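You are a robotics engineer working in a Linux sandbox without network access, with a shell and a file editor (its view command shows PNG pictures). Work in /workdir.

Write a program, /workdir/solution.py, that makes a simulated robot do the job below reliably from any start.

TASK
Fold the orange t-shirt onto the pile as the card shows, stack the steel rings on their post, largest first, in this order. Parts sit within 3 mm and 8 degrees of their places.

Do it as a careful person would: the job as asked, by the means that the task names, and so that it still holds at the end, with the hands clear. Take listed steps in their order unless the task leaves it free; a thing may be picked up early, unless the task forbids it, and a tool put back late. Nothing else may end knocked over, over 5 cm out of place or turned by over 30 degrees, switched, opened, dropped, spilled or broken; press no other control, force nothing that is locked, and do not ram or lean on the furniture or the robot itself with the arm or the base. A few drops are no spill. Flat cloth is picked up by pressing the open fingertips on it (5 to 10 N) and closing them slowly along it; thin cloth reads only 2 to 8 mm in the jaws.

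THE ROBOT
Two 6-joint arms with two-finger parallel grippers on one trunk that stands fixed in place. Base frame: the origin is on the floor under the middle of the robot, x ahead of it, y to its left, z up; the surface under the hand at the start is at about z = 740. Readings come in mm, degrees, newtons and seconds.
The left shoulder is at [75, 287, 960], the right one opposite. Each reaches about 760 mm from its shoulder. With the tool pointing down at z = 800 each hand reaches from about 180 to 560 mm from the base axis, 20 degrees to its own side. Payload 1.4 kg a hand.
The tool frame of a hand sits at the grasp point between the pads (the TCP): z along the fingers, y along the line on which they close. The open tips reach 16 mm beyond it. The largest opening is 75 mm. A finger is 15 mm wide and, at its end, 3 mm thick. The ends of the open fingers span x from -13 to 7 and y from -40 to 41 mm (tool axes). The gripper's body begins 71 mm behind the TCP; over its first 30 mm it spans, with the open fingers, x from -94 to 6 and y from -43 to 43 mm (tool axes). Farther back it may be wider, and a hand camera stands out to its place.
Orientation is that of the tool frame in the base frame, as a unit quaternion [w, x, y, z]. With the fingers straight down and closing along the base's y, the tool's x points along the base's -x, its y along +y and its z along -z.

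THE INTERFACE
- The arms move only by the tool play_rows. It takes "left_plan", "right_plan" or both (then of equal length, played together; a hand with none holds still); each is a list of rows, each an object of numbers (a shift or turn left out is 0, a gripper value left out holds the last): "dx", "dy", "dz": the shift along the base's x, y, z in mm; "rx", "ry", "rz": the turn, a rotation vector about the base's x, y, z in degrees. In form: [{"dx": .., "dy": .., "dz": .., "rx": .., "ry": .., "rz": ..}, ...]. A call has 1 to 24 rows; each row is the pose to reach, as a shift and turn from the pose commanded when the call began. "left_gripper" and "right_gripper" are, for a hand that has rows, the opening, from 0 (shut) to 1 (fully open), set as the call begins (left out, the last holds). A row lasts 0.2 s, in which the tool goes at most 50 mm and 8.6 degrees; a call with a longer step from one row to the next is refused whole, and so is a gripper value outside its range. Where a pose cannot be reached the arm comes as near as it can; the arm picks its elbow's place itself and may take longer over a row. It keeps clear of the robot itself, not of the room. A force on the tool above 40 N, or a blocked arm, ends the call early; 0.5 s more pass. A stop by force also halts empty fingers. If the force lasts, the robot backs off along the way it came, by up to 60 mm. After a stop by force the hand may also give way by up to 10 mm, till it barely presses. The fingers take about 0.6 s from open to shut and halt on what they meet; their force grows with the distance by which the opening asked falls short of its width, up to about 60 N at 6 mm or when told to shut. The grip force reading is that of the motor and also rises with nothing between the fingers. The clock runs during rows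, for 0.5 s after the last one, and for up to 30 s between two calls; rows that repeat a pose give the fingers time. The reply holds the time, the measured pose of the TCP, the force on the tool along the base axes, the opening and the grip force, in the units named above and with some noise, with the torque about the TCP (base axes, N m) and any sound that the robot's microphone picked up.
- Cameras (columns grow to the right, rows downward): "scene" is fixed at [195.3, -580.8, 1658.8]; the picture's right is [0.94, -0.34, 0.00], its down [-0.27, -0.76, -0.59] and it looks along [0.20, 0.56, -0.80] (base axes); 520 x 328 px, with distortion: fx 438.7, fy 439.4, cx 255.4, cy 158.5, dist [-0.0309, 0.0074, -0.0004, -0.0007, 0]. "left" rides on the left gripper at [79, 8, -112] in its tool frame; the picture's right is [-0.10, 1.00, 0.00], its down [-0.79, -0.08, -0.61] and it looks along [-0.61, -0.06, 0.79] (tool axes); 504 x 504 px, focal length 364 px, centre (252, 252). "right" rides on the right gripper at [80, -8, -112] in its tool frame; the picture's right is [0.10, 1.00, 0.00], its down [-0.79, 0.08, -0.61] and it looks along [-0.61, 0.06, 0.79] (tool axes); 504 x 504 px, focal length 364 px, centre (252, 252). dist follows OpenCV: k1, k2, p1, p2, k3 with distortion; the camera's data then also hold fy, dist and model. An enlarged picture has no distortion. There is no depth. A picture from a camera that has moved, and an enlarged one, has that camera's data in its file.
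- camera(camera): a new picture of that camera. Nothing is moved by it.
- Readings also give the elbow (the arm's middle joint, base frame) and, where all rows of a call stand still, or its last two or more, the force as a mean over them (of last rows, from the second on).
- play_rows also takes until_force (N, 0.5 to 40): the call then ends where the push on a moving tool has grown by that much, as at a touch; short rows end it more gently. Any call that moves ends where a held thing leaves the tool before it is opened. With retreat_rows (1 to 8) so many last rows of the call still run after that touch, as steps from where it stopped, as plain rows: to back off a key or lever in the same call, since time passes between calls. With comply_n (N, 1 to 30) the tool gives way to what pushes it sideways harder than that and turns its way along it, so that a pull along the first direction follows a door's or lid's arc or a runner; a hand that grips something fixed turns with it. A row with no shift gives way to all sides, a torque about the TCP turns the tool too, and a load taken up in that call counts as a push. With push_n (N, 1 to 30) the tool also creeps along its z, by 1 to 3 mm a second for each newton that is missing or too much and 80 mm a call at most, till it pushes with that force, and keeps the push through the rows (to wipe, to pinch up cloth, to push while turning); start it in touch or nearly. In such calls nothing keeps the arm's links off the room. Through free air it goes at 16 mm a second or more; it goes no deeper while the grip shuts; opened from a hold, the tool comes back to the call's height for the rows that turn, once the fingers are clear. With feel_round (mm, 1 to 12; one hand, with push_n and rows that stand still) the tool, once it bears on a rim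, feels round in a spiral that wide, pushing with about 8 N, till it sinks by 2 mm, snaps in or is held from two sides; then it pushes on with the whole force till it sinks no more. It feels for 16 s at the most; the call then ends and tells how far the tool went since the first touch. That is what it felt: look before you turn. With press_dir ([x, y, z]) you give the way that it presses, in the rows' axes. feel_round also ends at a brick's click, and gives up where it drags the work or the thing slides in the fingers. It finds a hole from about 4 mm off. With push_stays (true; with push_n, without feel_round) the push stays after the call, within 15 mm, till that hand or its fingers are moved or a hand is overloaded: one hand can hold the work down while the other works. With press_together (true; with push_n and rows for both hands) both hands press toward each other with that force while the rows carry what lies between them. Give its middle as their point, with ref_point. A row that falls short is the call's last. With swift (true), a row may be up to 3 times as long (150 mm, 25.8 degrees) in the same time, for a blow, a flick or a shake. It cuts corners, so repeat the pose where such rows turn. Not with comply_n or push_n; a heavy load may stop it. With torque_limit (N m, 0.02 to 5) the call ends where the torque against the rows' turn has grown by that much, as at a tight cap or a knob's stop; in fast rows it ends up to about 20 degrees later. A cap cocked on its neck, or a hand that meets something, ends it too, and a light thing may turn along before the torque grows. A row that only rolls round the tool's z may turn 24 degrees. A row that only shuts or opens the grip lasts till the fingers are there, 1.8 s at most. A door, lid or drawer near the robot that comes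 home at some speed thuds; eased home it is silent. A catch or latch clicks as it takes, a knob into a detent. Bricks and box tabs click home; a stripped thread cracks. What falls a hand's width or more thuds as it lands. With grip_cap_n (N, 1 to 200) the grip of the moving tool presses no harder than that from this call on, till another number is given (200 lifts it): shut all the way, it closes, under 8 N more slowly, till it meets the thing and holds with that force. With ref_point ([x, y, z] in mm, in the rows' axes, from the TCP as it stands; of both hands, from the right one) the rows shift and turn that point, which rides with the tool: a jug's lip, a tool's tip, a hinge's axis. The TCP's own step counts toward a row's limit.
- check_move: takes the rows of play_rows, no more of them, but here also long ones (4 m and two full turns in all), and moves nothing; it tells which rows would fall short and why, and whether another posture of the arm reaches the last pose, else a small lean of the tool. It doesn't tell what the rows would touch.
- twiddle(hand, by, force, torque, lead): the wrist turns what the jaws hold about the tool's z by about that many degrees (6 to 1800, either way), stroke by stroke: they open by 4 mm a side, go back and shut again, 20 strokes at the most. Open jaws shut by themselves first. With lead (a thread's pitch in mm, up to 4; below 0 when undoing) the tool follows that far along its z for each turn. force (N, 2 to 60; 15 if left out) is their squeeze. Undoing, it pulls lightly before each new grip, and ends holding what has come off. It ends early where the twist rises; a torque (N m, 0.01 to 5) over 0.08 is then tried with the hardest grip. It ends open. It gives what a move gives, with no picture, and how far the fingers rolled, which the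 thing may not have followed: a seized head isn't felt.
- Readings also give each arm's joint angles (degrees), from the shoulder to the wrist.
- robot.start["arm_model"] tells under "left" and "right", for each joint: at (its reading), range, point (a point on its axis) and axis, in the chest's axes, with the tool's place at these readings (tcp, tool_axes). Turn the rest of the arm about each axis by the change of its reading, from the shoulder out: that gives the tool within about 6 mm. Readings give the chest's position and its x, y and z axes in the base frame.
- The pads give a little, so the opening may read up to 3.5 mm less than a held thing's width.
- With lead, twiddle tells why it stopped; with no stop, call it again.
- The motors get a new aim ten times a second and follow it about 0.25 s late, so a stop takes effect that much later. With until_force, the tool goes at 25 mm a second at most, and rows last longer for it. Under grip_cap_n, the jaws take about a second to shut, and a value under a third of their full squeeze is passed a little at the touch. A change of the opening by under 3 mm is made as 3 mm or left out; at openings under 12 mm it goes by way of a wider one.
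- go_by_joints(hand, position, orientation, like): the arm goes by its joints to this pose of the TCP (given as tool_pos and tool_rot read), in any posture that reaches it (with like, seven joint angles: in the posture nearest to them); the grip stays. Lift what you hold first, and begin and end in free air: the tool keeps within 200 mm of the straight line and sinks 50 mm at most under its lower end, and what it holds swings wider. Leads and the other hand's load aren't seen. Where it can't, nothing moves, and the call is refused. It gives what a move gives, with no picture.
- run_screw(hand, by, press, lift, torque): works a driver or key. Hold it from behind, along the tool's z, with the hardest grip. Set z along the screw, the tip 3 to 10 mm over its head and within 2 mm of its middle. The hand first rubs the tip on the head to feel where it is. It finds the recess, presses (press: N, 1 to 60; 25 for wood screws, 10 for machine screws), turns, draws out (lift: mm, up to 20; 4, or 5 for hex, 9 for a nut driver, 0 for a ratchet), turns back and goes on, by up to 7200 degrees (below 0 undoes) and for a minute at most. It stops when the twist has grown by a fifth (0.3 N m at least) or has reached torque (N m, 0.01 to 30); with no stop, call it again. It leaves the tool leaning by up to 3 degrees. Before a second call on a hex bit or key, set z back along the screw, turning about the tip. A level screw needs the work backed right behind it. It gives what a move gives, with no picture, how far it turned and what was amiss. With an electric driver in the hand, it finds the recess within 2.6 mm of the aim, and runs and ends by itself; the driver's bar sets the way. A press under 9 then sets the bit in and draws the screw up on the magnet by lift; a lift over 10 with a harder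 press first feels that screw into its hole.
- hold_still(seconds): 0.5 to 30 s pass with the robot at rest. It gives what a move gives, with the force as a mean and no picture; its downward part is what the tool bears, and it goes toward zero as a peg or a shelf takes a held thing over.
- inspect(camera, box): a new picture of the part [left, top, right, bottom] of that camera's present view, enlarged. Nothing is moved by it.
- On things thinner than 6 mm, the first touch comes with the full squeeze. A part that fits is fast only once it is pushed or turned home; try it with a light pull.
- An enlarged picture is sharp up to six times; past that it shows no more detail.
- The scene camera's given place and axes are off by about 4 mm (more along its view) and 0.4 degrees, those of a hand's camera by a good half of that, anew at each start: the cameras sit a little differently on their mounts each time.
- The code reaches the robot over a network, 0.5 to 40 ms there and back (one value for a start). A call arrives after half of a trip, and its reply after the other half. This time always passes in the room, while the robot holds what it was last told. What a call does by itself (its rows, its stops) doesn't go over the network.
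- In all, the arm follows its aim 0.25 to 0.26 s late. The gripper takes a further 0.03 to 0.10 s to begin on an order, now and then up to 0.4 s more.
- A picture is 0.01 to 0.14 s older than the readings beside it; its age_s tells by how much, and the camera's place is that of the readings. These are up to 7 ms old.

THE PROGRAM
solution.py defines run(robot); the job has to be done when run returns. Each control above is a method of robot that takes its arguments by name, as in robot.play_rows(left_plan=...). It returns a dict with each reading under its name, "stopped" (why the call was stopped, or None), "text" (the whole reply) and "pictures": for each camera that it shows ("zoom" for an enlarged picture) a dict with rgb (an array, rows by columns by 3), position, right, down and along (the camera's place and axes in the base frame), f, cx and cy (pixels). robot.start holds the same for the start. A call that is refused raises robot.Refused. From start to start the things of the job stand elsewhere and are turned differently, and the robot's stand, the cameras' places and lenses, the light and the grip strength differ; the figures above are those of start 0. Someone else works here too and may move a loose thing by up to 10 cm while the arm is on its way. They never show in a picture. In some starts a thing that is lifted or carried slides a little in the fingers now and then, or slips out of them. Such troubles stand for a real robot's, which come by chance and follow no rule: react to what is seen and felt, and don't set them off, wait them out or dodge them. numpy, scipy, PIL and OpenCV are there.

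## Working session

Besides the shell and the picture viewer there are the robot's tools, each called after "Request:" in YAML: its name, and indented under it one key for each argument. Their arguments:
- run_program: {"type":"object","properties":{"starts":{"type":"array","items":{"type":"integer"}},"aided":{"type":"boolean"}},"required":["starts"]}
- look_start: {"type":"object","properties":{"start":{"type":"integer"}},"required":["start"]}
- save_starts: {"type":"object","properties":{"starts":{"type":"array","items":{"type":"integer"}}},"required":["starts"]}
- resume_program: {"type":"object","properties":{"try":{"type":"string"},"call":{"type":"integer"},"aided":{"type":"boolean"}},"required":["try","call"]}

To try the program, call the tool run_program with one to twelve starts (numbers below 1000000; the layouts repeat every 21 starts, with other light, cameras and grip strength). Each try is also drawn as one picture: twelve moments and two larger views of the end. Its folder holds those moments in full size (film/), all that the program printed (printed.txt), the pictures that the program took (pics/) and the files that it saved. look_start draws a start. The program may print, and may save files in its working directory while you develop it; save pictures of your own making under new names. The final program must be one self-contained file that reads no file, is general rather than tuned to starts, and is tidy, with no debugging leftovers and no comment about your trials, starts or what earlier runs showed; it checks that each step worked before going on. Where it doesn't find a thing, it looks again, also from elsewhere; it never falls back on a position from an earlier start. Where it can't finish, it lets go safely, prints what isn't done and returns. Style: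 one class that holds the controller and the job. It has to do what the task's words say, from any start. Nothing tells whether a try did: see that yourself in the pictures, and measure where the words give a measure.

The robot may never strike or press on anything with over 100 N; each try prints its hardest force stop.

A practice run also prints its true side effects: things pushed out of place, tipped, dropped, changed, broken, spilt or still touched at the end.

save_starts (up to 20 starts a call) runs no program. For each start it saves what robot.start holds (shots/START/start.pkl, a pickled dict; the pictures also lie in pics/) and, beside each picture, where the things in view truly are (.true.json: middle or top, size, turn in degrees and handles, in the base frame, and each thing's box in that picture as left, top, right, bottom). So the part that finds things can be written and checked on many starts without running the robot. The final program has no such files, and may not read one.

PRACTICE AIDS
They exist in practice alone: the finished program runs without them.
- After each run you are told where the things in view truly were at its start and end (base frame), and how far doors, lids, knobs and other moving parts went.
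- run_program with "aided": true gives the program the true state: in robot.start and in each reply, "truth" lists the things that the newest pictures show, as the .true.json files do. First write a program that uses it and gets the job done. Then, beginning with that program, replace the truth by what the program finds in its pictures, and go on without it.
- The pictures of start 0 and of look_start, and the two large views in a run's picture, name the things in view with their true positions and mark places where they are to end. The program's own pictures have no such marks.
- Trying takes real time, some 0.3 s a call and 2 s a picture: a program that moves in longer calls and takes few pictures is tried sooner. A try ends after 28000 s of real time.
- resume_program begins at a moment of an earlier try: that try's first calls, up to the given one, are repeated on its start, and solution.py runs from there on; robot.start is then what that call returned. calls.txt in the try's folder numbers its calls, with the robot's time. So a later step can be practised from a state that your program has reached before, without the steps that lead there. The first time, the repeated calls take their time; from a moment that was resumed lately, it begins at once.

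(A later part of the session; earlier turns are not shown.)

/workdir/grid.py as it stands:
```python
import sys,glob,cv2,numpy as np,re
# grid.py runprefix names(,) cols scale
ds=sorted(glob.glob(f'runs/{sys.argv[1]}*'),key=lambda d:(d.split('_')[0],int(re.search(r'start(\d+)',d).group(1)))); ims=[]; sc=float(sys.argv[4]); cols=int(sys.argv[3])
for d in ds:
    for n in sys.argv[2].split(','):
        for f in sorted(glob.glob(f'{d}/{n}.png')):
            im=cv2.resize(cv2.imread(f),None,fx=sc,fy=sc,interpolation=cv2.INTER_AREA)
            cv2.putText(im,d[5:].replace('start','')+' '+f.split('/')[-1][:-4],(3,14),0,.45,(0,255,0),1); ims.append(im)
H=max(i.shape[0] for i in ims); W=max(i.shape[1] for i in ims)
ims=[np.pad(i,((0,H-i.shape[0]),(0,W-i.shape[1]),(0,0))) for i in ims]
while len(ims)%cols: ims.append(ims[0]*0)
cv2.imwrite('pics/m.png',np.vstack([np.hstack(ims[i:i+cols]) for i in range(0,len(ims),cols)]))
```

Request:
run_program:
  starts: [756,781,799,830,845,880,885,911,938,961,983,1005]
  aided: true

```text
start 756: the program ran to its end; ended at 188 s after 114 calls; force stops 6, the hardest at 62 N; side effects: none; picture: runs/022_start756/film.png
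truly, at the start (base frame, mm): orange t-shirt middle [415.0, 296.0, 742.0], its own corners (two of the hem, then the upper outer ends) [[185.0, 127.0, 742.0], [182.0, 460.0, 742.0], [527.0, 550.0, 743.0], [533.0, 45.0, 743.0]], the middle of its top edge [618.0, 298.0, 742.0], 100% lying open; large ballast ring middle [538.0, -168.0, 746.0], turned -92.0 degrees; medium ballast ring middle [569.0, -41.0, 746.0], turned -77.0 degrees; small ballast ring middle [487.0, -257.0, 746.0], turned 135.0 degrees; tiny ballast ring middle [605.0, -239.0, 746.0], turned 64.0 degrees; brown carton left bottom flap middle [250.0, -560.0, 748.0], turned to 0.0 degrees (shut 90.0, open 0.0); probe box middle [230.0, -360.0, 755.0], turned -87.0 degrees; brown carton left wall middle [335.0, -560.0, 748.0], turned to 2.0 degrees (shut 90.0, open 0.0); gauge block box middle [320.0, -360.0, 754.0], turned -94.0 degrees; brown carton front bottom flap middle [246.0, -595.0, 742.0], turned to 0.0 degrees (shut 90.0, open 0.0); brown carton middle [335.0, -595.0, 742.0], turned -90.0 degrees; folded orange t-shirt middle [288.0, -175.0, 771.0], turned -87.0 degrees; load cell box middle [410.0, -360.0, 760.0], turned -85.0 degrees; brown carton left top flap middle [420.0, -560.0, 748.0], turned to 0.0 degrees (shut 90.0, open 0.0); folded orange t-shirt middle [299.0, -170.0, 750.0], turned -90.0 degrees; brown carton front top flap middle [424.0, -595.0, 742.0], turned to 0.0 degrees (shut 90.0, open 0.0)
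truly, at the end (base frame, mm): orange t-shirt middle [479.0, 213.0, 753.0], its own corners (two of the hem, then the upper outer ends) [[387.0, 269.0, 764.0], [395.0, 138.0, 758.0], [434.0, 259.0, 752.0], [432.0, 195.0, 753.0]], the middle of its top edge [367.0, 204.0, 742.0], 26% lying open; large ballast ring middle [538.0, -168.0, 746.0], turned -92.0 degrees; medium ballast ring middle [569.0, -41.0, 746.0], turned -77.0 degrees; small ballast ring middle [487.0, -257.0, 746.0], turned 135.0 degrees; tiny ballast ring middle [605.0, -239.0, 746.0], turned 64.0 degrees; probe box middle [230.0, -360.0, 755.0], turned -87.0 degrees; gauge block box middle [320.0, -360.0, 754.0], turned -94.0 degrees; folded orange t-shirt middle [288.0, -175.0, 771.0], turned -87.0 degrees; load cell box middle [410.0, -360.0, 760.0], turned -85.0 degrees; folded orange t-shirt middle [299.0, -170.0, 750.0], turned -90.0 degrees; brown carton left bottom flap middle [250.0, -560.0, 748.0], turned to 0.0 degrees (shut 90.0, open 0.0); brown carton left wall middle [335.0, -560.0, 748.0], turned to 2.0 degrees (shut 90.0, open 0.0); address label middle [560.0, -380.0, 815.0], turned -90.0 degrees; brown carton front bottom flap middle [246.0, -595.0, 742.0], turned to 0.0 degrees (shut 90.0, open 0.0); brown carton left top flap middle [420.0, -560.0, 748.0], turned to 0.0 degrees (shut 90.0, open 0.0); brown carton middle [335.0, -595.0, 742.0], turned -90.0 degrees
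truly, parts that move: brown carton left bottom flap turns from 90 (shut) to 0 (open) degrees: 0 at the start, 0 to 0 on the way, 0 at the end; brown carton left wall turns from 90 (shut) to 0 (open) degrees: 2 at the start, 2 to 2 on the way, 2 at the end; brown carton front bottom flap turns from 90 (shut) to 0 (open) degrees: 0 at the start, 0 to 0 on the way, 0 at the end; brown carton left top flap turns from 90 (shut) to 0 (open) degrees: 0 at the start, 0 to 0 on the way, 0 at the end; brown carton front top flap turns from 90 (shut) to 0 (open) degrees: 0 at the start, 0 to 0 on the way, 0 at the end; brown carton back bottom flap turns from 90 (shut) to 0 (open) degrees: 0 at the start, 0 to 0 on the way, 0 at the end; brown carton back wall turns from 90 (shut) to 0 (open) degrees: 178 at the start, 178 to 178 on the way, 178 at the end; brown carton back top flap turns from 90 (shut) to 0 (open) degrees: 0 at the start, 0 to 0 on the way, 0 at the end

start 781: the program ran to its end; ended at 218 s after 138 calls; force stops 6, the hardest at 47 N; side effects: none; picture: runs/022_start781/film.png
truly, at the start (base frame, mm): orange t-shirt middle [446.0, 179.0, 742.0], its own corners (two of the hem, then the upper outer ends) [[228.0, -4.0, 742.0], [203.0, 328.0, 742.0], [542.0, 440.0, 743.0], [580.0, -64.0, 743.0]], the middle of its top edge [648.0, 195.0, 742.0], 100% lying open; large ballast ring middle [530.0, -280.0, 746.0], turned -90.0 degrees; medium ballast ring middle [640.0, -117.0, 746.0], turned 70.0 degrees; small ballast ring middle [604.0, -238.0, 746.0], turned 67.0 degrees; tiny ballast ring middle [541.0, -379.0, 746.0], turned 68.0 degrees; probe box middle [280.0, -460.0, 755.0], turned -87.0 degrees; gauge block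 box middle [370.0, -460.0, 754.0], turned -94.0 degrees; brown carton left bottom flap middle [300.0, -660.0, 748.0], turned to 0.0 degrees (shut 90.0, open 0.0); brown carton front bottom flap middle [296.0, -695.0, 742.0], turned to 0.0 degrees (shut 90.0, open 0.0); brown carton left wall middle [385.0, -660.0, 748.0], turned to 2.0 degrees (shut 90.0, open 0.0); load cell box middle [460.0, -460.0, 760.0], turned -85.0 degrees; folded orange t-shirt middle [341.0, -236.0, 771.0], turned -87.0 degrees; brown carton middle [385.0, -695.0, 742.0], turned -90.0 degrees; folded orange t-shirt middle [352.0, -230.0, 750.0], turned -90.0 degrees; brown carton left top flap middle [470.0, -660.0, 748.0], turned to 0.0 degrees (shut 90.0, open 0.0); brown carton front top flap middle [474.0, -695.0, 742.0], turned to 0.0 degrees (shut 90.0, open 0.0)
truly, at the end (base frame, mm): orange t-shirt middle [333.0, -244.0, 797.0], its own corners (two of the hem, then the upper outer ends) [[454.0, -196.0, 788.0], [424.0, -304.0, 786.0], [342.0, -188.0, 798.0], [357.0, -253.0, 790.0]], the middle of its top edge [431.0, -231.0, 791.0], 24% lying open; large ballast ring middle [530.0, -280.0, 746.0], turned -90.0 degrees; medium ballast ring middle [640.0, -117.0, 746.0], turned 70.0 degrees; small ballast ring middle [604.0, -238.0, 746.0], turned 67.0 degrees; tiny ballast ring middle [541.0, -379.0, 746.0], turned 68.0 degrees; folded orange t-shirt middle [341.0, -236.0, 771.0], turned -87.0 degrees; probe box middle [280.0, -460.0, 755.0], turned -87.0 degrees; folded orange t-shirt middle [352.0, -230.0, 750.0], turned -90.0 degrees; gauge block box middle [370.0, -460.0, 754.0], turned -94.0 degrees; load cell box middle [460.0, -460.0, 760.0], turned -85.0 degrees; brown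 carton left bottom flap middle [300.0, -660.0, 748.0], turned to 0.0 degrees (shut 90.0, open 0.0); address label middle [610.0, -480.0, 815.0], turned -90.0 degrees; brown carton left wall middle [385.0, -660.0, 748.0], turned to 2.0 degrees (shut 90.0, open 0.0); brown carton middle [385.0, -695.0, 742.0], turned -90.0 degrees; brown carton left top flap middle [470.0, -660.0, 748.0], turned to 0.0 degrees (shut 90.0, open 0.0); label feeder middle [636.0, -480.0, 777.0], turned -90.0 degrees
truly, parts that move: brown carton left bottom flap turns from 90 (shut) to 0 (open) degrees: 0 at the start, 0 to 0 on the way, 0 at the end; brown carton front bottom flap turns from 90 (shut) to 0 (open) degrees: 0 at the start, 0 to 0 on the way, 0 at the end; brown carton left wall turns from 90 (shut) to 0 (open) degrees: 2 at the start, 2 to 2 on the way, 2 at the end; brown carton left top flap turns from 90 (shut) to 0 (open) degrees: 0 at the start, 0 to 0 on the way, 0 at the end; brown carton front top flap turns from 90 (shut) to 0 (open) degrees: 0 at the start, 0 to 0 on the way, 0 at the end

start 799: the program ran to its end; ended at 201 s after 132 calls; force stops 8, the hardest at 58 N; side effects: none; picture: runs/022_start799/film.png
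truly, at the start (base frame, mm): orange t-shirt middle [411.0, 298.0, 742.0], its own corners (two of the hem, then the upper outer ends) [[196.0, 110.0, 742.0], [165.0, 442.0, 742.0], [502.0, 559.0, 743.0], [549.0, 57.0, 743.0]], the middle of its top edge [613.0, 316.0, 742.0], 100% lying open; large ballast ring middle [480.0, -180.0, 746.0], turned -90.0 degrees; medium ballast ring middle [606.0, -109.0, 746.0], turned -51.0 degrees; small ballast ring middle [597.0, -243.0, 746.0], turned 15.0 degrees; tiny ballast ring middle [479.0, 4.0, 746.0], turned 140.0 degrees; probe box middle [230.0, -360.0, 755.0], turned -87.0 degrees; brown carton left bottom flap middle [250.0, -560.0, 748.0], turned to 0.0 degrees (shut 90.0, open 0.0); gauge block box middle [320.0, -360.0, 754.0], turned -94.0 degrees; brown carton left wall middle [335.0, -560.0, 748.0], turned to 2.0 degrees (shut 90.0, open 0.0); folded orange t-shirt middle [292.0, -92.0, 771.0], turned -91.0 degrees; brown carton front bottom flap middle [246.0, -595.0, 742.0], turned to 0.0 degrees (shut 90.0, open 0.0); folded orange t-shirt middle [302.0, -90.0, 750.0], turned -94.0 degrees; load cell box middle [410.0, -360.0, 760.0], turned -85.0 degrees; brown carton middle [335.0, -595.0, 742.0], turned -90.0 degrees; brown carton left top flap middle [420.0, -560.0, 748.0], turned to 0.0 degrees (shut 90.0, open 0.0); brown carton front top flap middle [424.0, -595.0, 742.0], turned to 0.0 degrees (shut 90.0, open 0.0)
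truly, at the end (base frame, mm): orange t-shirt middle [291.0, -50.0, 791.0], its own corners (two of the hem, then the upper outer ends) [[379.0, -40.0, 788.0], [372.0, -116.0, 788.0], [321.0, 29.0, 790.0], [219.0, 12.0, 776.0]], the middle of its top edge [283.0, 77.0, 742.0], 31% lying open; large ballast ring middle [480.0, -180.0, 746.0], turned -90.0 degrees; medium ballast ring middle [606.0, -109.0, 746.0], turned -51.0 degrees; small ballast ring middle [597.0, -243.0, 746.0], turned 15.0 degrees; tiny ballast ring middle [479.0, 4.0, 746.0], turned 140.0 degrees; probe box middle [230.0, -360.0, 755.0], turned -87.0 degrees; gauge block box middle [320.0, -360.0, 754.0], turned -94.0 degrees; load cell box middle [410.0, -360.0, 760.0], turned -85.0 degrees; folded orange t-shirt middle [292.0, -92.0, 771.0], turned -91.0 degrees; folded orange t-shirt middle [302.0, -90.0, 750.0], turned -94.0 degrees; brown carton left bottom flap middle [250.0, -560.0, 748.0], turned to 0.0 degrees (shut 90.0, open 0.0); brown carton left wall middle [335.0, -560.0, 748.0], turned to 2.0 degrees (shut 90.0, open 0.0); address label middle [560.0, -380.0, 815.0], turned -90.0 degrees; brown carton front bottom flap middle [246.0, -595.0, 742.0], turned to 0.0 degrees (shut 90.0, open 0.0); brown carton left top flap middle [420.0, -560.0, 748.0], turned to 0.0 degrees (shut 90.0, open 0.0); brown carton middle [335.0, -595.0, 742.0], turned -90.0 degrees
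truly, parts that move: brown carton left bottom flap turns from 90 (shut) to 0 (open) degrees: 0 at the start, 0 to 0 on the way, 0 at the end; brown carton left wall turns from 90 (shut) to 0 (open) degrees: 2 at the start, 2 to 2 on the way, 2 at the end; brown carton front bottom flap turns from 90 (shut) to 0 (open) degrees: 0 at the start, 0 to 0 on the way, 0 at the end; brown carton left top flap turns from 90 (shut) to 0 (open) degrees: 0 at the start, 0 to 0 on the way, 0 at the end; brown carton front top flap turns from 90 (shut) to 0 (open) degrees: 0 at the start, 0 to 0 on the way, 0 at the end; brown carton back bottom flap turns from 90 (shut) to 0 (open) degrees: 0 at the start, 0 to 0 on the way, 0 at the end; brown carton back top flap turns from 90 (shut) to 0 (open) degrees: 0 at the start, 0 to 0 on the way, 0 at the end

start 830: the program ran to its end; ended at 219 s after 135 calls; force stops 4, the hardest at 50 N; side effects: none; picture: runs/022_start830/film.png
truly, at the start (base frame, mm): orange t-shirt middle [424.0, 227.0, 742.0], its own corners (two of the hem, then the upper outer ends) [[204.0, 46.0, 742.0], [182.0, 378.0, 742.0], [522.0, 487.0, 743.0], [555.0, -17.0, 743.0]], the middle of its top edge [626.0, 241.0, 742.0], 100% lying open; large ballast ring middle [491.0, -247.0, 746.0], turned -111.0 degrees; medium ballast ring middle [591.0, -194.0, 746.0], turned -174.0 degrees; small ballast ring middle [594.0, -306.0, 746.0], turned -123.0 degrees; tiny ballast ring middle [520.0, -316.0, 746.0], turned -101.0 degrees; folded orange t-shirt middle [293.0, -240.0, 771.0], turned -88.0 degrees; folded orange t-shirt middle [303.0, -235.0, 750.0], turned -91.0 degrees; gauge block box middle [320.0, -460.0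, 754.0], turned -94.0 degrees; load cell box middle [410.0, -460.0, 760.0], turned -85.0 degrees; address label middle [560.0, -480.0, 815.0], turned -90.0 degrees; label feeder middle [586.0, -480.0, 777.0], turned -90.0 degrees; folding card middle [748.0, -222.0, 834.0], turned -91.0 degrees
truly, at the end (base frame, mm): orange t-shirt middle [276.0, -175.0, 781.0], its own corners (two of the hem, then the upper outer ends) [[412.0, -180.0, 784.0], [398.0, -295.0, 785.0], [311.0, -102.0, 760.0], [215.0, -115.0, 752.0]], the middle of its top edge [244.0, -36.0, 742.0], 36% lying open; large ballast ring middle [491.0, -247.0, 746.0], turned -111.0 degrees; medium ballast ring middle [591.0, -194.0, 746.0], turned -174.0 degrees; small ballast ring middle [594.0, -306.0, 746.0], turned -123.0 degrees; tiny ballast ring middle [520.0, -316.0, 746.0], turned -101.0 degrees; folded orange t-shirt middle [293.0, -240.0, 771.0], turned -88.0 degrees; folded orange t-shirt middle [303.0, -235.0, 750.0], turned -91.0 degrees; probe box middle [230.0, -460.0, 755.0], turned -87.0 degrees; gauge block box middle [320.0, -460.0, 754.0], turned -94.0 degrees; load cell box middle [410.0, -460.0, 760.0], turned -85.0 degrees; address label middle [560.0, -480.0, 815.0], turned -90.0 degrees; brown carton left bottom flap middle [250.0, -660.0, 748.0], turned to 0.0 degrees (shut 90.0, open 0.0); label feeder middle [586.0, -480.0, 777.0], turned -90.0 degrees; brown carton left wall middle [335.0, -660.0, 748.0], turned to 2.0 degrees (shut 90.0, open 0.0); brown carton left top flap middle [420.0, -660.0, 748.0], turned to 0.0 degrees (shut 90.0, open 0.0); brown carton front bottom flap middle [246.0, -695.0, 742.0], turned to 0.0 degrees (shut 90.0, open 0.0)
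truly, parts that move: brown carton left top flap turns from 90 (shut) to 0 (open) degrees: 0 at the start, 0 to 0 on the way, 0 at the end; brown carton left bottom flap turns from 90 (shut) to 0 (open) degrees: 0 at the start, 0 to 0 on the way, 0 at the end; brown carton front top flap turns from 90 (shut) to 0 (open) degrees: 0 at the start, 0 to 0 on the way, 0 at the end; brown carton front bottom flap turns from 90 (shut) to 0 (open) degrees: 0 at the start, 0 to 0 on the way, 0 at the end; brown carton left wall turns from 90 (shut) to 0 (open) degrees: 2 at the start, 2 to 2 on the way, 2 at the end

start 845: the program ran to its end; ended at 203 s after 127 calls; force stops 1, the hardest at 41 N; side effects: none; picture: runs/022_start845/film.png
truly, at the start (base frame, mm): orange t-shirt middle [458.0, 316.0, 742.0], its own corners (two of the hem, then the upper outer ends) [[232.0, 142.0, 742.0], [221.0, 475.0, 742.0], [564.0, 572.0, 743.0], [581.0, 68.0, 743.0]], the middle of its top edge [661.0, 323.0, 742.0], 100% lying open; large ballast ring middle [480.0, -180.0, 746.0], turned -90.0 degrees; medium ballast ring middle [602.0, -74.0, 746.0], turned 22.0 degrees; small ballast ring middle [553.0, -212.0, 746.0], turned 129.0 degrees; tiny ballast ring middle [671.0, -268.0, 746.0], turned 53.0 degrees; folded orange t-shirt middle [285.0, -98.0, 771.0], turned -88.0 degrees; brown carton left bottom flap middle [250.0, -560.0, 748.0], turned to 0.0 degrees (shut 90.0, open 0.0); probe box middle [230.0, -360.0, 755.0], turned -87.0 degrees; folded orange t-shirt middle [295.0, -94.0, 750.0], turned -91.0 degrees; brown carton left wall middle [335.0, -560.0, 748.0], turned to 2.0 degrees (shut 90.0, open 0.0); brown carton front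 bottom flap middle [246.0, -595.0, 742.0], turned to 0.0 degrees (shut 90.0, open 0.0); gauge block box middle [320.0, -360.0, 754.0], turned -94.0 degrees; brown carton middle [335.0, -595.0, 742.0], turned -90.0 degrees; load cell box middle [410.0, -360.0, 760.0], turned -85.0 degrees; brown carton left top flap middle [420.0, -560.0, 748.0], turned to 0.0 degrees (shut 90.0, open 0.0); brown carton front top flap middle [424.0, -595.0, 742.0], turned to 0.0 degrees (shut 90.0, open 0.0)
truly, at the end (base frame, mm): orange t-shirt middle [288.0, -132.0, 794.0], its own corners (two of the hem, then the upper outer ends) [[408.0, -41.0, 795.0], [415.0, -181.0, 779.0], [271.0, -72.0, 801.0], [286.0, -147.0, 790.0]], the middle of its top edge [322.0, -174.0, 820.0], 28% lying open; large ballast ring middle [480.0, -180.0, 746.0], turned -90.0 degrees; medium ballast ring middle [602.0, -74.0, 746.0], turned 22.0 degrees; small ballast ring middle [553.0, -212.0, 746.0], turned 129.0 degrees; tiny ballast ring middle [671.0, -268.0, 746.0], turned 53.0 degrees; probe box middle [230.0, -360.0, 755.0], turned -87.0 degrees; gauge block box middle [320.0, -360.0, 754.0], turned -94.0 degrees; load cell box middle [410.0, -360.0, 760.0], turned -85.0 degrees; folded orange t-shirt middle [285.0, -98.0, 771.0], turned -88.0 degrees; folded orange t-shirt middle [295.0, -94.0, 750.0], turned -91.0 degrees; brown carton left bottom flap middle [250.0, -560.0, 748.0], turned to 0.0 degrees (shut 90.0, open 0.0); brown carton left wall middle [335.0, -560.0, 748.0], turned to 2.0 degrees (shut 90.0, open 0.0); address label middle [560.0, -380.0, 815.0], turned -90.0 degrees; brown carton front bottom flap middle [246.0, -595.0, 742.0], turned to 0.0 degrees (shut 90.0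, open 0.0); brown carton left top flap middle [420.0, -560.0, 748.0], turned to 0.0 degrees (shut 90.0, open 0.0); brown carton middle [335.0, -595.0, 742.0], turned -90.0 degrees
truly, parts that move: brown carton left bottom flap turns from 90 (shut) to 0 (open) degrees: 0 at the start, 0 to 0 on the way, 0 at the end; brown carton left wall turns from 90 (shut) to 0 (open) degrees: 2 at the start, 2 to 2 on the way, 2 at the end; brown carton front bottom flap turns from 90 (shut) to 0 (open) degrees: 0 at the start, 0 to 0 on the way, 0 at the end; brown carton left top flap turns from 90 (shut) to 0 (open) degrees: 0 at the start, 0 to 0 on the way, 0 at the end; brown carton front top flap turns from 90 (shut) to 0 (open) degrees: 0 at the start, 0 to 0 on the way, 0 at the end; brown carton back bottom flap turns from 90 (shut) to 0 (open) degrees: 0 at the start, 0 to 0 on the way, 0 at the end; brown carton back wall turns from 90 (shut) to 0 (open) degrees: 178 at the start, 178 to 178 on the way, 178 at the end; brown carton back top flap turns from 90 (shut) to 0 (open) degrees: 0 at the start, 0 to 0 on the way, 0 at the end

start 880: the program ran to its end; ended at 211 s after 135 calls; force stops 7, the hardest at 49 N; side effects: none; picture: runs/022_start880/film.png
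truly, at the start (base frame, mm): orange t-shirt middle [415.0, 208.0, 742.0], its own corners (two of the hem, then the upper outer ends) [[191.0, 32.0, 742.0], [177.0, 365.0, 742.0], [519.0, 465.0, 743.0], [540.0, -39.0, 743.0]], the middle of its top edge [618.0, 217.0, 742.0], 100% lying open; large ballast ring middle [540.0, -295.0, 746.0], turned -19.0 degrees; medium ballast ring middle [658.0, -5.0, 746.0], turned -61.0 degrees; small ballast ring middle [620.0, -196.0, 746.0], turned 16.0 degrees; tiny ballast ring middle [490.0, -411.0, 746.0], turned -135.0 degrees; folded orange t-shirt middle [305.0, -254.0, 771.0], turned -84.0 degrees; folded orange t-shirt middle [317.0, -246.0, 750.0], turned -86.0 degrees; gauge block box middle [320.0, -460.0, 754.0], turned -94.0 degrees; probe box middle [230.0, -460.0, 755.0], turned -87.0 degrees; load cell box middle [410.0, -460.0, 760.0], turned -85.0 degrees; address label middle [560.0, -480.0, 815.0], turned -90.0 degrees
truly, at the end (base frame, mm): orange t-shirt middle [293.0, -285.0, 798.0], its own corners (two of the hem, then the upper outer ends) [[387.0, -197.0, 813.0], [424.0, -269.0, 794.0], [296.0, -219.0, 793.0], [307.0, -314.0, 796.0]], the middle of its top edge [349.0, -335.0, 812.0], 27% lying open; large ballast ring middle [540.0, -295.0, 746.0], turned -19.0 degrees; medium ballast ring middle [658.0, -5.0, 746.0], turned -61.0 degrees; small ballast ring middle [620.0, -196.0, 746.0], turned 16.0 degrees; tiny ballast ring middle [490.0, -411.0, 746.0], turned -135.0 degrees; folded orange t-shirt middle [305.0, -254.0, 771.0], turned -84.0 degrees; folded orange t-shirt middle [317.0, -246.0, 750.0], turned -86.0 degrees; probe box middle [230.0, -460.0, 755.0], turned -87.0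 degrees; gauge block box middle [320.0, -460.0, 754.0], turned -94.0 degrees; load cell box middle [410.0, -460.0, 760.0], turned -85.0 degrees; address label middle [560.0, -480.0, 815.0], turned -90.0 degrees; brown carton left bottom flap middle [250.0, -660.0, 748.0], turned to 0.0 degrees (shut 90.0, open 0.0); brown carton left wall middle [335.0, -660.0, 748.0], turned to 2.0 degrees (shut 90.0, open 0.0); label feeder middle [586.0, -480.0, 777.0], turned -90.0 degrees; brown carton left top flap middle [420.0, -660.0, 748.0], turned to 0.0 degrees (shut 90.0, open 0.0); brown carton middle [335.0, -695.0, 742.0], turned -90.0 degrees
truly, parts that move: brown carton left bottom flap turns from 90 (shut) to 0 (open) degrees: 0 at the start, 0 to 0 on the way, 0 at the end; brown carton front bottom flap turns from 90 (shut) to 0 (open) degrees: 0 at the start, 0 to 0 on the way, 0 at the end; brown carton left wall turns from 90 (shut) to 0 (open) degrees: 2 at the start, 2 to 2 on the way, 2 at the end; brown carton back wall turns from 90 (shut) to 0 (open) degrees: 178 at the start, 178 to 178 on the way, 178 at the end; brown carton left top flap turns from 90 (shut) to 0 (open) degrees: 0 at the start, 0 to 0 on the way, 0 at the end; brown carton front top flap turns from 90 (shut) to 0 (open) degrees: 0 at the start, 0 to 0 on the way, 0 at the end

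start 885: the program ran to its end; ended at 208 s after 128 calls; force stops 0; side effects: none; picture: runs/022_start885/film.png
truly, at the start (base frame, mm): orange t-shirt middle [422.0, 295.0, 742.0], its own corners (two of the hem, then the upper outer ends) [[202.0, 114.0, 742.0], [180.0, 446.0, 742.0], [520.0, 555.0, 743.0], [553.0, 51.0, 743.0]], the middle of its top edge [624.0, 309.0, 742.0], 100% lying open; large ballast ring middle [537.0, -164.0, 746.0], turned -82.0 degrees; medium ballast ring middle [558.0, -44.0, 746.0], turned 98.0 degrees; small ballast ring middle [642.0, -273.0, 746.0], turned 107.0 degrees; tiny ballast ring middle [483.0, -242.0, 746.0], turned 168.0 degrees; brown carton left bottom flap middle [250.0, -560.0, 748.0], turned to 0.0 degrees (shut 90.0, open 0.0); probe box middle [230.0, -360.0, 755.0], turned -87.0 degrees; brown carton left wall middle [335.0, -560.0, 748.0], turned to 2.0 degrees (shut 90.0, open 0.0); brown carton front bottom flap middle [246.0, -595.0, 742.0], turned to 0.0 degrees (shut 90.0, open 0.0); gauge block box middle [320.0, -360.0, 754.0], turned -94.0 degrees; brown carton middle [335.0, -595.0, 742.0], turned -90.0 degrees; folded orange t-shirt middle [300.0, -141.0, 771.0], turned -90.0 degrees; folded orange t-shirt middle [310.0, -138.0, 750.0], turned -93.0 degrees; load cell box middle [410.0, -360.0, 760.0], turned -85.0 degrees; brown carton left top flap middle [420.0, -560.0, 748.0], turned to 0.0 degrees (shut 90.0, open 0.0); brown carton front top flap middle [424.0, -595.0, 742.0], turned to 0.0 degrees (shut 90.0, open 0.0)
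truly, at the end (base frame, mm): orange t-shirt middle [331.0, -126.0, 799.0], its own corners (two of the hem, then the upper outer ends) [[445.0, -138.0, 769.0], [426.0, -202.0, 787.0], [354.0, -80.0, 792.0], [344.0, -144.0, 797.0]], the middle of its top edge [409.0, -133.0, 797.0], 23% lying open; large ballast ring middle [537.0, -164.0, 746.0], turned -82.0 degrees; medium ballast ring middle [558.0, -44.0, 746.0], turned 98.0 degrees; small ballast ring middle [642.0, -273.0, 746.0], turned 107.0 degrees; tiny ballast ring middle [483.0, -242.0, 746.0], turned 168.0 degrees; probe box middle [230.0, -360.0, 755.0], turned -87.0 degrees; gauge block box middle [320.0, -360.0, 754.0], turned -94.0 degrees; load cell box middle [410.0, -360.0, 760.0], turned -85.0 degrees; folded orange t-shirt middle [300.0, -141.0, 771.0], turned -90.0 degrees; folded orange t-shirt middle [310.0, -138.0, 750.0], turned -93.0 degrees; brown carton left bottom flap middle [250.0, -560.0, 748.0], turned to 0.0 degrees (shut 90.0, open 0.0); brown carton left wall middle [335.0, -560.0, 748.0], turned to 2.0 degrees (shut 90.0, open 0.0); address label middle [560.0, -380.0, 815.0], turned -90.0 degrees; brown carton front bottom flap middle [246.0, -595.0, 742.0], turned to 0.0 degrees (shut 90.0, open 0.0); brown carton left top flap middle [420.0, -560.0, 748.0], turned to 0.0 degrees (shut 90.0, open 0.0); brown carton middle [335.0, -595.0, 742.0], turned -90.0 degrees
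truly, parts that move: brown carton left bottom flap turns from 90 (shut) to 0 (open) degrees: 0 at the start, 0 to 0 on the way, 0 at the end; brown carton left wall turns from 90 (shut) to 0 (open) degrees: 2 at the start, 2 to 2 on the way, 2 at the end; brown carton front bottom flap turns from 90 (shut) to 0 (open) degrees: 0 at the start, 0 to 0 on the way, 0 at the end; brown carton left top flap turns from 90 (shut) to 0 (open) degrees: 0 at the start, 0 to 0 on the way, 0 at the end; brown carton front top flap turns from 90 (shut) to 0 (open) degrees: 0 at the start, 0 to 0 on the way, 0 at the end; brown carton back bottom flap turns from 90 (shut) to 0 (open) degrees: 0 at the start, 0 to 0 on the way, 0 at the end; brown carton back wall turns from 90 (shut) to 0 (open) degrees: 178 at the start, 178 to 178 on the way, 178 at the end; brown carton back top flap turns from 90 (shut) to 0 (open) degrees: 0 at the start, 0 to 0 on the way, 0 at the end

start 911: the program ran to its end; ended at 202 s after 131 calls; force stops 7, the hardest at 53 N; side effects: none; picture: runs/022_start911/film.png
truly, at the start (base frame, mm): orange t-shirt middle [410.0, 299.0, 742.0], its own corners (two of the hem, then the upper outer ends) [[194.0, 113.0, 742.0], [165.0, 444.0, 742.0], [502.0, 560.0, 743.0], [546.0, 57.0, 743.0]], the middle of its top edge [612.0, 316.0, 742.0], 100% lying open; large ballast ring middle [578.0, -137.0, 746.0], turned 79.0 degrees; medium ballast ring middle [623.0, 83.0, 746.0], turned -89.0 degrees; tiny ballast ring middle [567.0, -254.0, 746.0], turned -172.0 degrees; brown carton left bottom flap middle [250.0, -560.0, 748.0], turned to 0.0 degrees (shut 90.0, open 0.0); probe box middle [230.0, -360.0, 755.0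], turned -87.0 degrees; gauge block box middle [320.0, -360.0, 754.0], turned -94.0 degrees; brown carton left wall middle [335.0, -560.0, 748.0], turned to 2.0 degrees (shut 90.0, open 0.0); brown carton front bottom flap middle [246.0, -595.0, 742.0], turned to 0.0 degrees (shut 90.0, open 0.0); brown carton middle [335.0, -595.0, 742.0], turned -90.0 degrees; load cell box middle [410.0, -360.0, 760.0], turned -85.0 degrees; brown carton left top flap middle [420.0, -560.0, 748.0], turned to 0.0 degrees (shut 90.0, open 0.0); brown carton front top flap middle [424.0, -595.0, 742.0], turned to 0.0 degrees (shut 90.0, open 0.0); address label middle [560.0, -380.0, 815.0], turned -90.0 degrees; folded orange t-shirt middle [297.0, -151.0, 771.0], turned -90.0 degrees; folded orange t-shirt middle [307.0, -148.0, 750.0], turned -93.0 degrees
truly, at the end (base frame, mm): orange t-shirt middle [272.0, -193.0, 800.0], its own corners (two of the hem, then the upper outer ends) [[306.0, -108.0, 785.0], [403.0, -215.0, 790.0], [281.0, -133.0, 833.0], [282.0, -195.0, 808.0]], the middle of its top edge [256.0, -252.0, 813.0], 29% lying open; large ballast ring middle [578.0, -137.0, 746.0], turned 79.0 degrees; medium ballast ring middle [623.0, 83.0, 746.0], turned -89.0 degrees; small ballast ring middle [494.0, -263.0, 746.0], turned -98.0 degrees; tiny ballast ring middle [567.0, -254.0, 746.0], turned -172.0 degrees; probe box middle [230.0, -360.0, 755.0], turned -87.0 degrees; gauge block box middle [320.0, -360.0, 754.0], turned -94.0 degrees; load cell box middle [410.0, -360.0, 760.0], turned -85.0 degrees; folded orange t-shirt middle [297.0, -151.0, 771.0], turned -91.0 degrees; folded orange t-shirt middle [307.0, -148.0, 750.0], turned -93.0 degrees; brown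 carton left bottom flap middle [250.0, -560.0, 748.0], turned to 0.0 degrees (shut 90.0, open 0.0); brown carton left wall middle [335.0, -560.0, 748.0], turned to 2.0 degrees (shut 90.0, open 0.0); address label middle [560.0, -380.0, 815.0], turned -90.0 degrees; brown carton front bottom flap middle [246.0, -595.0, 742.0], turned to 0.0 degrees (shut 90.0, open 0.0); brown carton left top flap middle [420.0, -560.0, 748.0], turned to 0.0 degrees (shut 90.0, open 0.0); brown carton middle [335.0, -595.0, 742.0], turned -90.0 degrees
truly, parts that move: brown carton left bottom flap turns from 90 (shut) to 0 (open) degrees: 0 at the start, 0 to 0 on the way, 0 at the end; brown carton left wall turns from 90 (shut) to 0 (open) degrees: 2 at the start, 2 to 2 on the way, 2 at the end; brown carton front bottom flap turns from 90 (shut) to 0 (open) degrees: 0 at the start, 0 to 0 on the way, 0 at the end; brown carton left top flap turns from 90 (shut) to 0 (open) degrees: 0 at the start, 0 to 0 on the way, 0 at the end; brown carton front top flap turns from 90 (shut) to 0 (open) degrees: 0 at the start, 0 to 0 on the way, 0 at the end; brown carton back bottom flap turns from 90 (shut) to 0 (open) degrees: 0 at the start, 0 to 0 on the way, 0 at the end; brown carton back wall turns from 90 (shut) to 0 (open) degrees: 178 at the start, 178 to 178 on the way, 178 at the end

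start 938: the program ran to its end; ended at 234 s after 139 calls; force stops 5, the hardest at 43 N; side effects: none; picture: runs/022_start938/film.png
truly, at the start (base frame, mm): orange t-shirt middle [409.0, 221.0, 742.0], its own corners (two of the hem, then the upper outer ends) [[189.0, 40.0, 742.0], [167.0, 373.0, 742.0], [507.0, 481.0, 743.0], [540.0, -23.0, 743.0]], the middle of its top edge [611.0, 234.0, 742.0], 100% lying open; large ballast ring middle [552.0, -105.0, 746.0], turned 111.0 degrees; medium ballast ring middle [530.0, -307.0, 746.0], turned 14.0 degrees; small ballast ring middle [604.0, -299.0, 746.0], turned 34.0 degrees; tiny ballast ring middle [606.0, -206.0, 746.0], turned -111.0 degrees; probe box middle [230.0, -410.0, 755.0], turned -87.0 degrees; gauge block box middle [320.0, -410.0, 754.0], turned -94.0 degrees; brown carton left bottom flap middle [250.0, -610.0, 748.0], turned to 0.0 degrees (shut 90.0, open 0.0); brown carton left wall middle [335.0, -610.0, 748.0], turned to 2.0 degrees (shut 90.0, open 0.0); brown carton front bottom flap middle [246.0, -645.0, 742.0], turned to 0.0 degrees (shut 90.0, open 0.0); load cell box middle [410.0, -410.0, 760.0], turned -85.0 degrees; brown carton middle [335.0, -645.0, 742.0], turned -90.0 degrees; brown carton left top flap middle [420.0, -610.0, 748.0], turned to 0.0 degrees (shut 90.0, open 0.0); brown carton front top flap middle [424.0, -645.0, 742.0], turned to 0.0 degrees (shut 90.0, open 0.0); folded orange t-shirt middle [290.0, -202.0, 771.0], turned -89.0 degrees; address label middle [560.0, -430.0, 815.0], turned -90.0 degrees
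truly, at the end (base frame, mm): orange t-shirt middle [271.0, -239.0, 802.0], its own corners (two of the hem, then the upper outer ends) [[360.0, -293.0, 788.0], [272.0, -264.0, 783.0], [271.0, -184.0, 788.0], [249.0, -203.0, 803.0]], the middle of its top edge [370.0, -222.0, 793.0], 22% lying open; large ballast ring middle [552.0, -105.0, 746.0], turned 111.0 degrees; medium ballast ring middle [530.0, -307.0, 746.0], turned 14.0 degrees; small ballast ring middle [604.0, -299.0, 746.0], turned 34.0 degrees; tiny ballast ring middle [606.0, -206.0, 746.0], turned -111.0 degrees; probe box middle [230.0, -410.0, 755.0], turned -87.0 degrees; gauge block box middle [320.0, -410.0, 754.0], turned -94.0 degrees; folded orange t-shirt middle [290.0, -202.0, 771.0], turned -89.0 degrees; folded orange t-shirt middle [300.0, -198.0, 750.0], turned -92.0 degrees; load cell box middle [410.0, -410.0, 760.0], turned -85.0 degrees; address label middle [560.0, -430.0, 815.0], turned -90.0 degrees; brown carton left bottom flap middle [250.0, -610.0, 748.0], turned to 0.0 degrees (shut 90.0, open 0.0); brown carton left wall middle [335.0, -610.0, 748.0], turned to 2.0 degrees (shut 90.0, open 0.0); brown carton left top flap middle [420.0, -610.0, 748.0], turned to 0.0 degrees (shut 90.0, open 0.0); label feeder middle [586.0, -430.0, 777.0], turned -90.0 degrees; brown carton front bottom flap middle [246.0, -645.0, 742.0], turned to 0.0 degrees (shut 90.0, open 0.0)
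truly, parts that move: brown carton left bottom flap turns from 90 (shut) to 0 (open) degrees: 0 at the start, 0 to 0 on the way, 0 at the end; brown carton left wall turns from 90 (shut) to 0 (open) degrees: 2 at the start, 2 to 2 on the way, 2 at the end; brown carton front bottom flap turns from 90 (shut) to 0 (open) degrees: 0 at the start, 0 to 0 on the way, 0 at the end; brown carton left top flap turns from 90 (shut) to 0 (open) degrees: 0 at the start, 0 to 0 on the way, 0 at the end; brown carton front top flap turns from 90 (shut) to 0 (open) degrees: 0 at the start, 0 to 0 on the way, 0 at the end

start 961: the program ran to its end; ended at 203 s after 132 calls; force stops 5, the hardest at 53 N; side effects: none; picture: runs/022_start961/film.png
truly, at the start (base frame, mm): orange t-shirt middle [435.0, 258.0, 742.0], its own corners (two of the hem, then the upper outer ends) [[214.0, 78.0, 742.0], [194.0, 410.0, 742.0], [534.0, 517.0, 743.0], [566.0, 14.0, 743.0]], the middle of its top edge [637.0, 271.0, 742.0], 100% lying open; large ballast ring middle [538.0, -285.0, 746.0], turned -8.0 degrees; medium ballast ring middle [595.0, -79.0, 746.0], turned -169.0 degrees; small ballast ring middle [619.0, -290.0, 746.0], turned -112.0 degrees; probe box middle [230.0, -410.0, 755.0], turned -87.0 degrees; gauge block box middle [320.0, -410.0, 754.0], turned -94.0 degrees; brown carton left bottom flap middle [250.0, -610.0, 748.0], turned to 0.0 degrees (shut 90.0, open 0.0); brown carton left wall middle [335.0, -610.0, 748.0], turned to 2.0 degrees (shut 90.0, open 0.0); brown carton front bottom flap middle [246.0, -645.0, 742.0], turned to 0.0 degrees (shut 90.0, open 0.0); load cell box middle [410.0, -410.0, 760.0], turned -85.0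 degrees; brown carton middle [335.0, -645.0, 742.0], turned -90.0 degrees; folded orange t-shirt middle [297.0, -204.0, 771.0], turned -89.0 degrees; brown carton left top flap middle [420.0, -610.0, 748.0], turned to 0.0 degrees (shut 90.0, open 0.0); folded orange t-shirt middle [307.0, -200.0, 750.0], turned -92.0 degrees; brown carton front top flap middle [424.0, -645.0, 742.0], turned to 0.0 degrees (shut 90.0, open 0.0); address label middle [560.0, -430.0, 815.0], turned -90.0 degrees
truly, at the end (base frame, mm): orange t-shirt middle [280.0, -148.0, 793.0], its own corners (two of the hem, then the upper outer ends) [[399.0, -131.0, 790.0], [327.0, -242.0, 824.0], [265.0, -68.0, 778.0], [247.0, -94.0, 781.0]], the middle of its top edge [244.0, -38.0, 742.0], 34% lying open; large ballast ring middle [538.0, -285.0, 746.0], turned -8.0 degrees; medium ballast ring middle [595.0, -79.0, 746.0], turned -169.0 degrees; small ballast ring middle [619.0, -290.0, 746.0], turned -112.0 degrees; tiny ballast ring middle [569.0, -182.0, 746.0], turned 118.0 degrees; probe box middle [230.0, -410.0, 755.0], turned -87.0 degrees; gauge block box middle [320.0, -410.0, 754.0], turned -94.0 degrees; folded orange t-shirt middle [297.0, -204.0, 771.0], turned -89.0 degrees; folded orange t-shirt middle [307.0, -200.0, 750.0], turned -92.0 degrees; load cell box middle [410.0, -410.0, 760.0], turned -85.0 degrees; address label middle [560.0, -430.0, 815.0], turned -90.0 degrees; brown carton left bottom flap middle [250.0, -610.0, 748.0], turned to 0.0 degrees (shut 90.0, open 0.0); brown carton left wall middle [335.0, -610.0, 748.0], turned to 2.0 degrees (shut 90.0, open 0.0); brown carton left top flap middle [420.0, -610.0, 748.0], turned to 0.0 degrees (shut 90.0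, open 0.0); brown carton front bottom flap middle [246.0, -645.0, 742.0], turned to 0.0 degrees (shut 90.0, open 0.0); label feeder middle [586.0, -430.0, 777.0], turned -90.0 degrees
truly, parts that move: brown carton left bottom flap turns from 90 (shut) to 0 (open) degrees: 0 at the start, 0 to 0 on the way, 0 at the end; brown carton left wall turns from 90 (shut) to 0 (open) degrees: 2 at the start, 2 to 2 on the way, 2 at the end; brown carton front bottom flap turns from 90 (shut) to 0 (open) degrees: 0 at the start, 0 to 0 on the way, 0 at the end; brown carton left top flap turns from 90 (shut) to 0 (open) degrees: 0 at the start, 0 to 0 on the way, 0 at the end; brown carton front top flap turns from 90 (shut) to 0 (open) degrees: 0 at the start, 0 to 0 on the way, 0 at the end; brown carton back bottom flap turns from 90 (shut) to 0 (open) degrees: 0 at the start, 0 to 0 on the way, 0 at the end; brown carton back wall turns from 90 (shut) to 0 (open) degrees: 178 at the start, 178 to 178 on the way, 178 at the end

start 983: the program ran to its end; ended at 208 s after 137 calls; force stops 9, the hardest at 56 N; side effects: none; picture: runs/022_start983/film.png
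truly, at the start (base frame, mm): orange t-shirt middle [422.0, 244.0, 742.0], its own corners (two of the hem, then the upper outer ends) [[202.0, 63.0, 742.0], [180.0, 396.0, 742.0], [520.0, 504.0, 743.0], [553.0, 0.0, 743.0]], the middle of its top edge [624.0, 257.0, 742.0], 100% lying open; large ballast ring middle [518.0, -225.0, 746.0], turned 117.0 degrees; medium ballast ring middle [516.0, -325.0, 746.0], turned -9.0 degrees; small ballast ring middle [510.0, -52.0, 746.0], turned -176.0 degrees; tiny ballast ring middle [576.0, -147.0, 746.0], turned 19.0 degrees; probe box middle [230.0, -410.0, 755.0], turned -87.0 degrees; gauge block box middle [320.0, -410.0, 754.0], turned -94.0 degrees; brown carton left bottom flap middle [250.0, -610.0, 748.0], turned to 0.0 degrees (shut 90.0, open 0.0); brown carton left wall middle [335.0, -610.0, 748.0], turned to 2.0 degrees (shut 90.0, open 0.0); load cell box middle [410.0, -410.0, 760.0], turned -85.0 degrees; brown carton front bottom flap middle [246.0, -645.0, 742.0], turned to 0.0 degrees (shut 90.0, open 0.0); brown carton middle [335.0, -645.0, 742.0], turned -90.0 degrees; brown carton left top flap middle [420.0, -610.0, 748.0], turned to 0.0 degrees (shut 90.0, open 0.0); folded orange t-shirt middle [295.0, -155.0, 771.0], turned -95.0 degrees; folded orange t-shirt middle [305.0, -157.0, 750.0], turned -97.0 degrees; brown carton front top flap middle [424.0, -645.0, 742.0], turned to 0.0 degrees (shut 90.0, open 0.0)
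truly, at the end (base frame, mm): orange t-shirt middle [274.0, -98.0, 785.0], its own corners (two of the hem, then the upper outer ends) [[348.0, -101.0, 809.0], [386.0, -226.0, 792.0], [287.0, -19.0, 762.0], [212.0, -31.0, 760.0]], the middle of its top edge [247.0, 39.0, 742.0], 33% lying open; large ballast ring middle [518.0, -225.0, 746.0], turned 117.0 degrees; medium ballast ring middle [516.0, -325.0, 746.0], turned -9.0 degrees; small ballast ring middle [510.0, -52.0, 746.0], turned -176.0 degrees; tiny ballast ring middle [576.0, -147.0, 746.0], turned 19.0 degrees; probe box middle [230.0, -410.0, 755.0], turned -87.0 degrees; gauge block box middle [320.0, -410.0, 754.0], turned -94.0 degrees; load cell box middle [410.0, -410.0, 760.0], turned -85.0 degrees; folded orange t-shirt middle [295.0, -155.0, 771.0], turned -94.0 degrees; folded orange t-shirt middle [305.0, -157.0, 750.0], turned -97.0 degrees; address label middle [560.0, -430.0, 815.0], turned -90.0 degrees; brown carton left bottom flap middle [250.0, -610.0, 748.0], turned to 0.0 degrees (shut 90.0, open 0.0); brown carton left wall middle [335.0, -610.0, 748.0], turned to 2.0 degrees (shut 90.0, open 0.0); brown carton left top flap middle [420.0, -610.0, 748.0], turned to 0.0 degrees (shut 90.0, open 0.0); label feeder middle [586.0, -430.0, 777.0], turned -90.0 degrees; brown carton middle [335.0, -645.0, 742.0], turned -90.0 degrees
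truly, parts that move: brown carton left bottom flap turns from 90 (shut) to 0 (open) degrees: 0 at the start, 0 to 0 on the way, 0 at the end; brown carton left wall turns from 90 (shut) to 0 (open) degrees: 2 at the start, 2 to 2 on the way, 2 at the end; brown carton front bottom flap turns from 90 (shut) to 0 (open) degrees: 0 at the start, 0 to 0 on the way, 0 at the end; brown carton left top flap turns from 90 (shut) to 0 (open) degrees: 0 at the start, 0 to 0 on the way, 0 at the end; brown carton front top flap turns from 90 (shut) to 0 (open) degrees: 0 at the start, 0 to 0 on the way, 0 at the end; brown carton back bottom flap turns from 90 (shut) to 0 (open) degrees: 0 at the start, 0 to 0 on the way, 0 at the end

start 1005: the program ran to its end; ended at 204 s after 127 calls; force stops 4, the hardest at 52 N; side effects: none; picture: runs/022_start1005/film.png
truly, at the start (base frame, mm): orange t-shirt middle [429.0, 319.0, 742.0], its own corners (two of the hem, then the upper outer ends) [[205.0, 143.0, 742.0], [190.0, 476.0, 742.0], [533.0, 577.0, 743.0], [555.0, 72.0, 743.0]], the middle of its top edge [632.0, 328.0, 742.0], 100% lying open; large ballast ring middle [500.0, -172.0, 746.0], turned -149.0 degrees; medium ballast ring middle [581.0, -50.0, 746.0], turned 150.0 degrees; small ballast ring middle [587.0, -274.0, 746.0], turned 142.0 degrees; tiny ballast ring middle [490.0, 4.0, 746.0], turned -142.0 degrees; brown carton left bottom flap middle [250.0, -560.0, 748.0], turned to 0.0 degrees (shut 90.0, open 0.0); probe box middle [230.0, -360.0, 755.0], turned -87.0 degrees; brown carton left wall middle [335.0, -560.0, 748.0], turned to 2.0 degrees (shut 90.0, open 0.0); gauge block box middle [320.0, -360.0, 754.0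], turned -94.0 degrees; brown carton front bottom flap middle [246.0, -595.0, 742.0], turned to 0.0 degrees (shut 90.0, open 0.0); brown carton middle [335.0, -595.0, 742.0], turned -90.0 degrees; load cell box middle [410.0, -360.0, 760.0], turned -85.0 degrees; brown carton left top flap middle [420.0, -560.0, 748.0], turned to 0.0 degrees (shut 90.0, open 0.0); folded orange t-shirt middle [295.0, -117.0, 771.0], turned -96.0 degrees; brown carton front top flap middle [424.0, -595.0, 742.0], turned to 0.0 degrees (shut 90.0, open 0.0); folded orange t-shirt middle [305.0, -120.0, 750.0], turned -99.0 degrees
truly, at the end (base frame, mm): orange t-shirt middle [254.0, -62.0, 781.0], its own corners (two of the hem, then the upper outer ends) [[410.0, -88.0, 791.0], [390.0, -182.0, 788.0], [233.0, 31.0, 773.0], [149.0, -21.0, 751.0]], the middle of its top edge [151.0, 62.0, 742.0], 37% lying open; large ballast ring middle [500.0, -172.0, 746.0], turned -149.0 degrees; medium ballast ring middle [581.0, -50.0, 746.0], turned 150.0 degrees; small ballast ring middle [587.0, -274.0, 746.0], turned 142.0 degrees; tiny ballast ring middle [490.0, 4.0, 746.0], turned -142.0 degrees; probe box middle [230.0, -360.0, 755.0], turned -87.0 degrees; gauge block box middle [320.0, -360.0, 754.0], turned -94.0 degrees; load cell box middle [410.0, -360.0, 760.0], turned -85.0 degrees; folded orange t-shirt middle [304.0, -113.0, 771.0], turned -98.0 degrees; folded orange t-shirt middle [311.0, -118.0, 750.0], turned -100.0 degrees; brown carton left bottom flap middle [250.0, -560.0, 748.0], turned to 0.0 degrees (shut 90.0, open 0.0); brown carton left wall middle [335.0, -560.0, 748.0], turned to 2.0 degrees (shut 90.0, open 0.0); address label middle [560.0, -380.0, 815.0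], turned -90.0 degrees; brown carton front bottom flap middle [246.0, -595.0, 742.0], turned to 0.0 degrees (shut 90.0, open 0.0); brown carton left top flap middle [420.0, -560.0, 748.0], turned to 0.0 degrees (shut 90.0, open 0.0); brown carton middle [335.0, -595.0, 742.0], turned -90.0 degrees
truly, parts that move: brown carton left bottom flap turns from 90 (shut) to 0 (open) degrees: 0 at the start, 0 to 0 on the way, 0 at the end; brown carton left wall turns from 90 (shut) to 0 (open) degrees: 2 at the start, 2 to 2 on the way, 2 at the end; brown carton front bottom flap turns from 90 (shut) to 0 (open) degrees: 0 at the start, 0 to 0 on the way, 0 at the end; brown carton left top flap turns from 90 (shut) to 0 (open) degrees: 0 at the start, 0 to 0 on the way, 0 at the end; brown carton front top flap turns from 90 (shut) to 0 (open) degrees: 0 at the start, 0 to 0 on the way, 0 at the end; brown carton back bottom flap turns from 90 (shut) to 0 (open) degrees: 0 at the start, 0 to 0 on the way, 0 at the end; brown carton back wall turns from 90 (shut) to 0 (open) degrees: 178 at the start, 178 to 178 on the way, 178 at the end; brown carton back top flap turns from 90 (shut) to 0 (open) degrees: 0 at the start, 0 to 0 on the way, 0 at the end
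```

```bash
cd /workdir; python3 grid.py 022 res 6 0.95; grep -h RESULT runs/022_*/log.txt | cut -c1-200
```

```text
RESULT rect [[-182, 110], [109, -85], [129, 72], [-140, 192]] own [[111, 40, 51], [101, -54, 48], [-77, 140, 33], [-155, 80, 11], [-161, 162, 2]] top 92.0
RESULT rect [[115, 461], [101, 300], [302, 287], [310, 452]] own [[122, 438, 24], [123, 306, 18], [168, 425, 12], [163, 361, 13], [98, 374, 2]] top 36.0
RESULT rect [[-90, 75], [-97, -91], [95, -92], [104, 88]] own [[114, 34, 48], [79, -72, 46], [3, 47, 58], [15, -17, 50], [90, 0, 51]] top 83.0
RESULT rect [[-85, 159], [-21, -74], [121, -60], [70, 167]] own [[86, 53, 48], [80, -22, 48], [26, 121, 50], [-74, 102, 36], [-11, 168, 2]] top 102.0
RESULT rect [[-129, 195], [33, -76], [104, -73], [12, 220]] own [[121, 55, 44], [103, -58, 45], [22, 137, 20], [-73, 127, 12], [-41, 205, 2]] top 104.0
RESULT rect [[-101, 36], [-45, -123], [136, -100], [118, 91]] own [[124, 52, 55], [127, -87, 39], [-13, 26, 61], [0, -49, 50], [34, -77, 80]] top 99.0
RESULT rect [[-120, 36], [-70, -123], [138, -57], [42, 90]] own [[87, 48, 73], [116, -27, 54], [-5, 35, 53], [-4, -59, 56], [35, -85, 72]] top 95.0
RESULT rect [[-49, -50], [125, -87], [157, 59], [-28, 108]] own [[145, 3, 29], [126, -61, 47], [54, 61, 52], [44, -3, 57], [109, 8, 57]] top 101.0
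RESULT rect [[-119, 12], [-114, -91], [129, -72], [94, 58]] own [[9, 43, 45], [106, -64, 50], [-16, 18, 93], [-15, -44, 68], [-41, -101, 73]] top 104.0
RESULT rect [[-77, 37], [-113, -102], [98, -85], [80, 60]] own [[68, -92, 48], [-19, -61, 43], [-18, 18, 48], [-41, 0, 63], [79, -21, 53]] top 102.0
RESULT rect [[-138, 151], [-64, -42], [91, -68], [36, 165]] own [[103, 71, 50], [29, -38, 84], [-29, 136, 38], [-48, 110, 41], [-50, 166, 2]] top 118.0
RESULT rect [[-140, 171], [-30, -60], [105, -79], [22, 194]] own [[48, 58, 69], [96, -62, 52], [-19, 134, 22], [-93, 116, 20], [-64, 189, 2]] top 88.0
```

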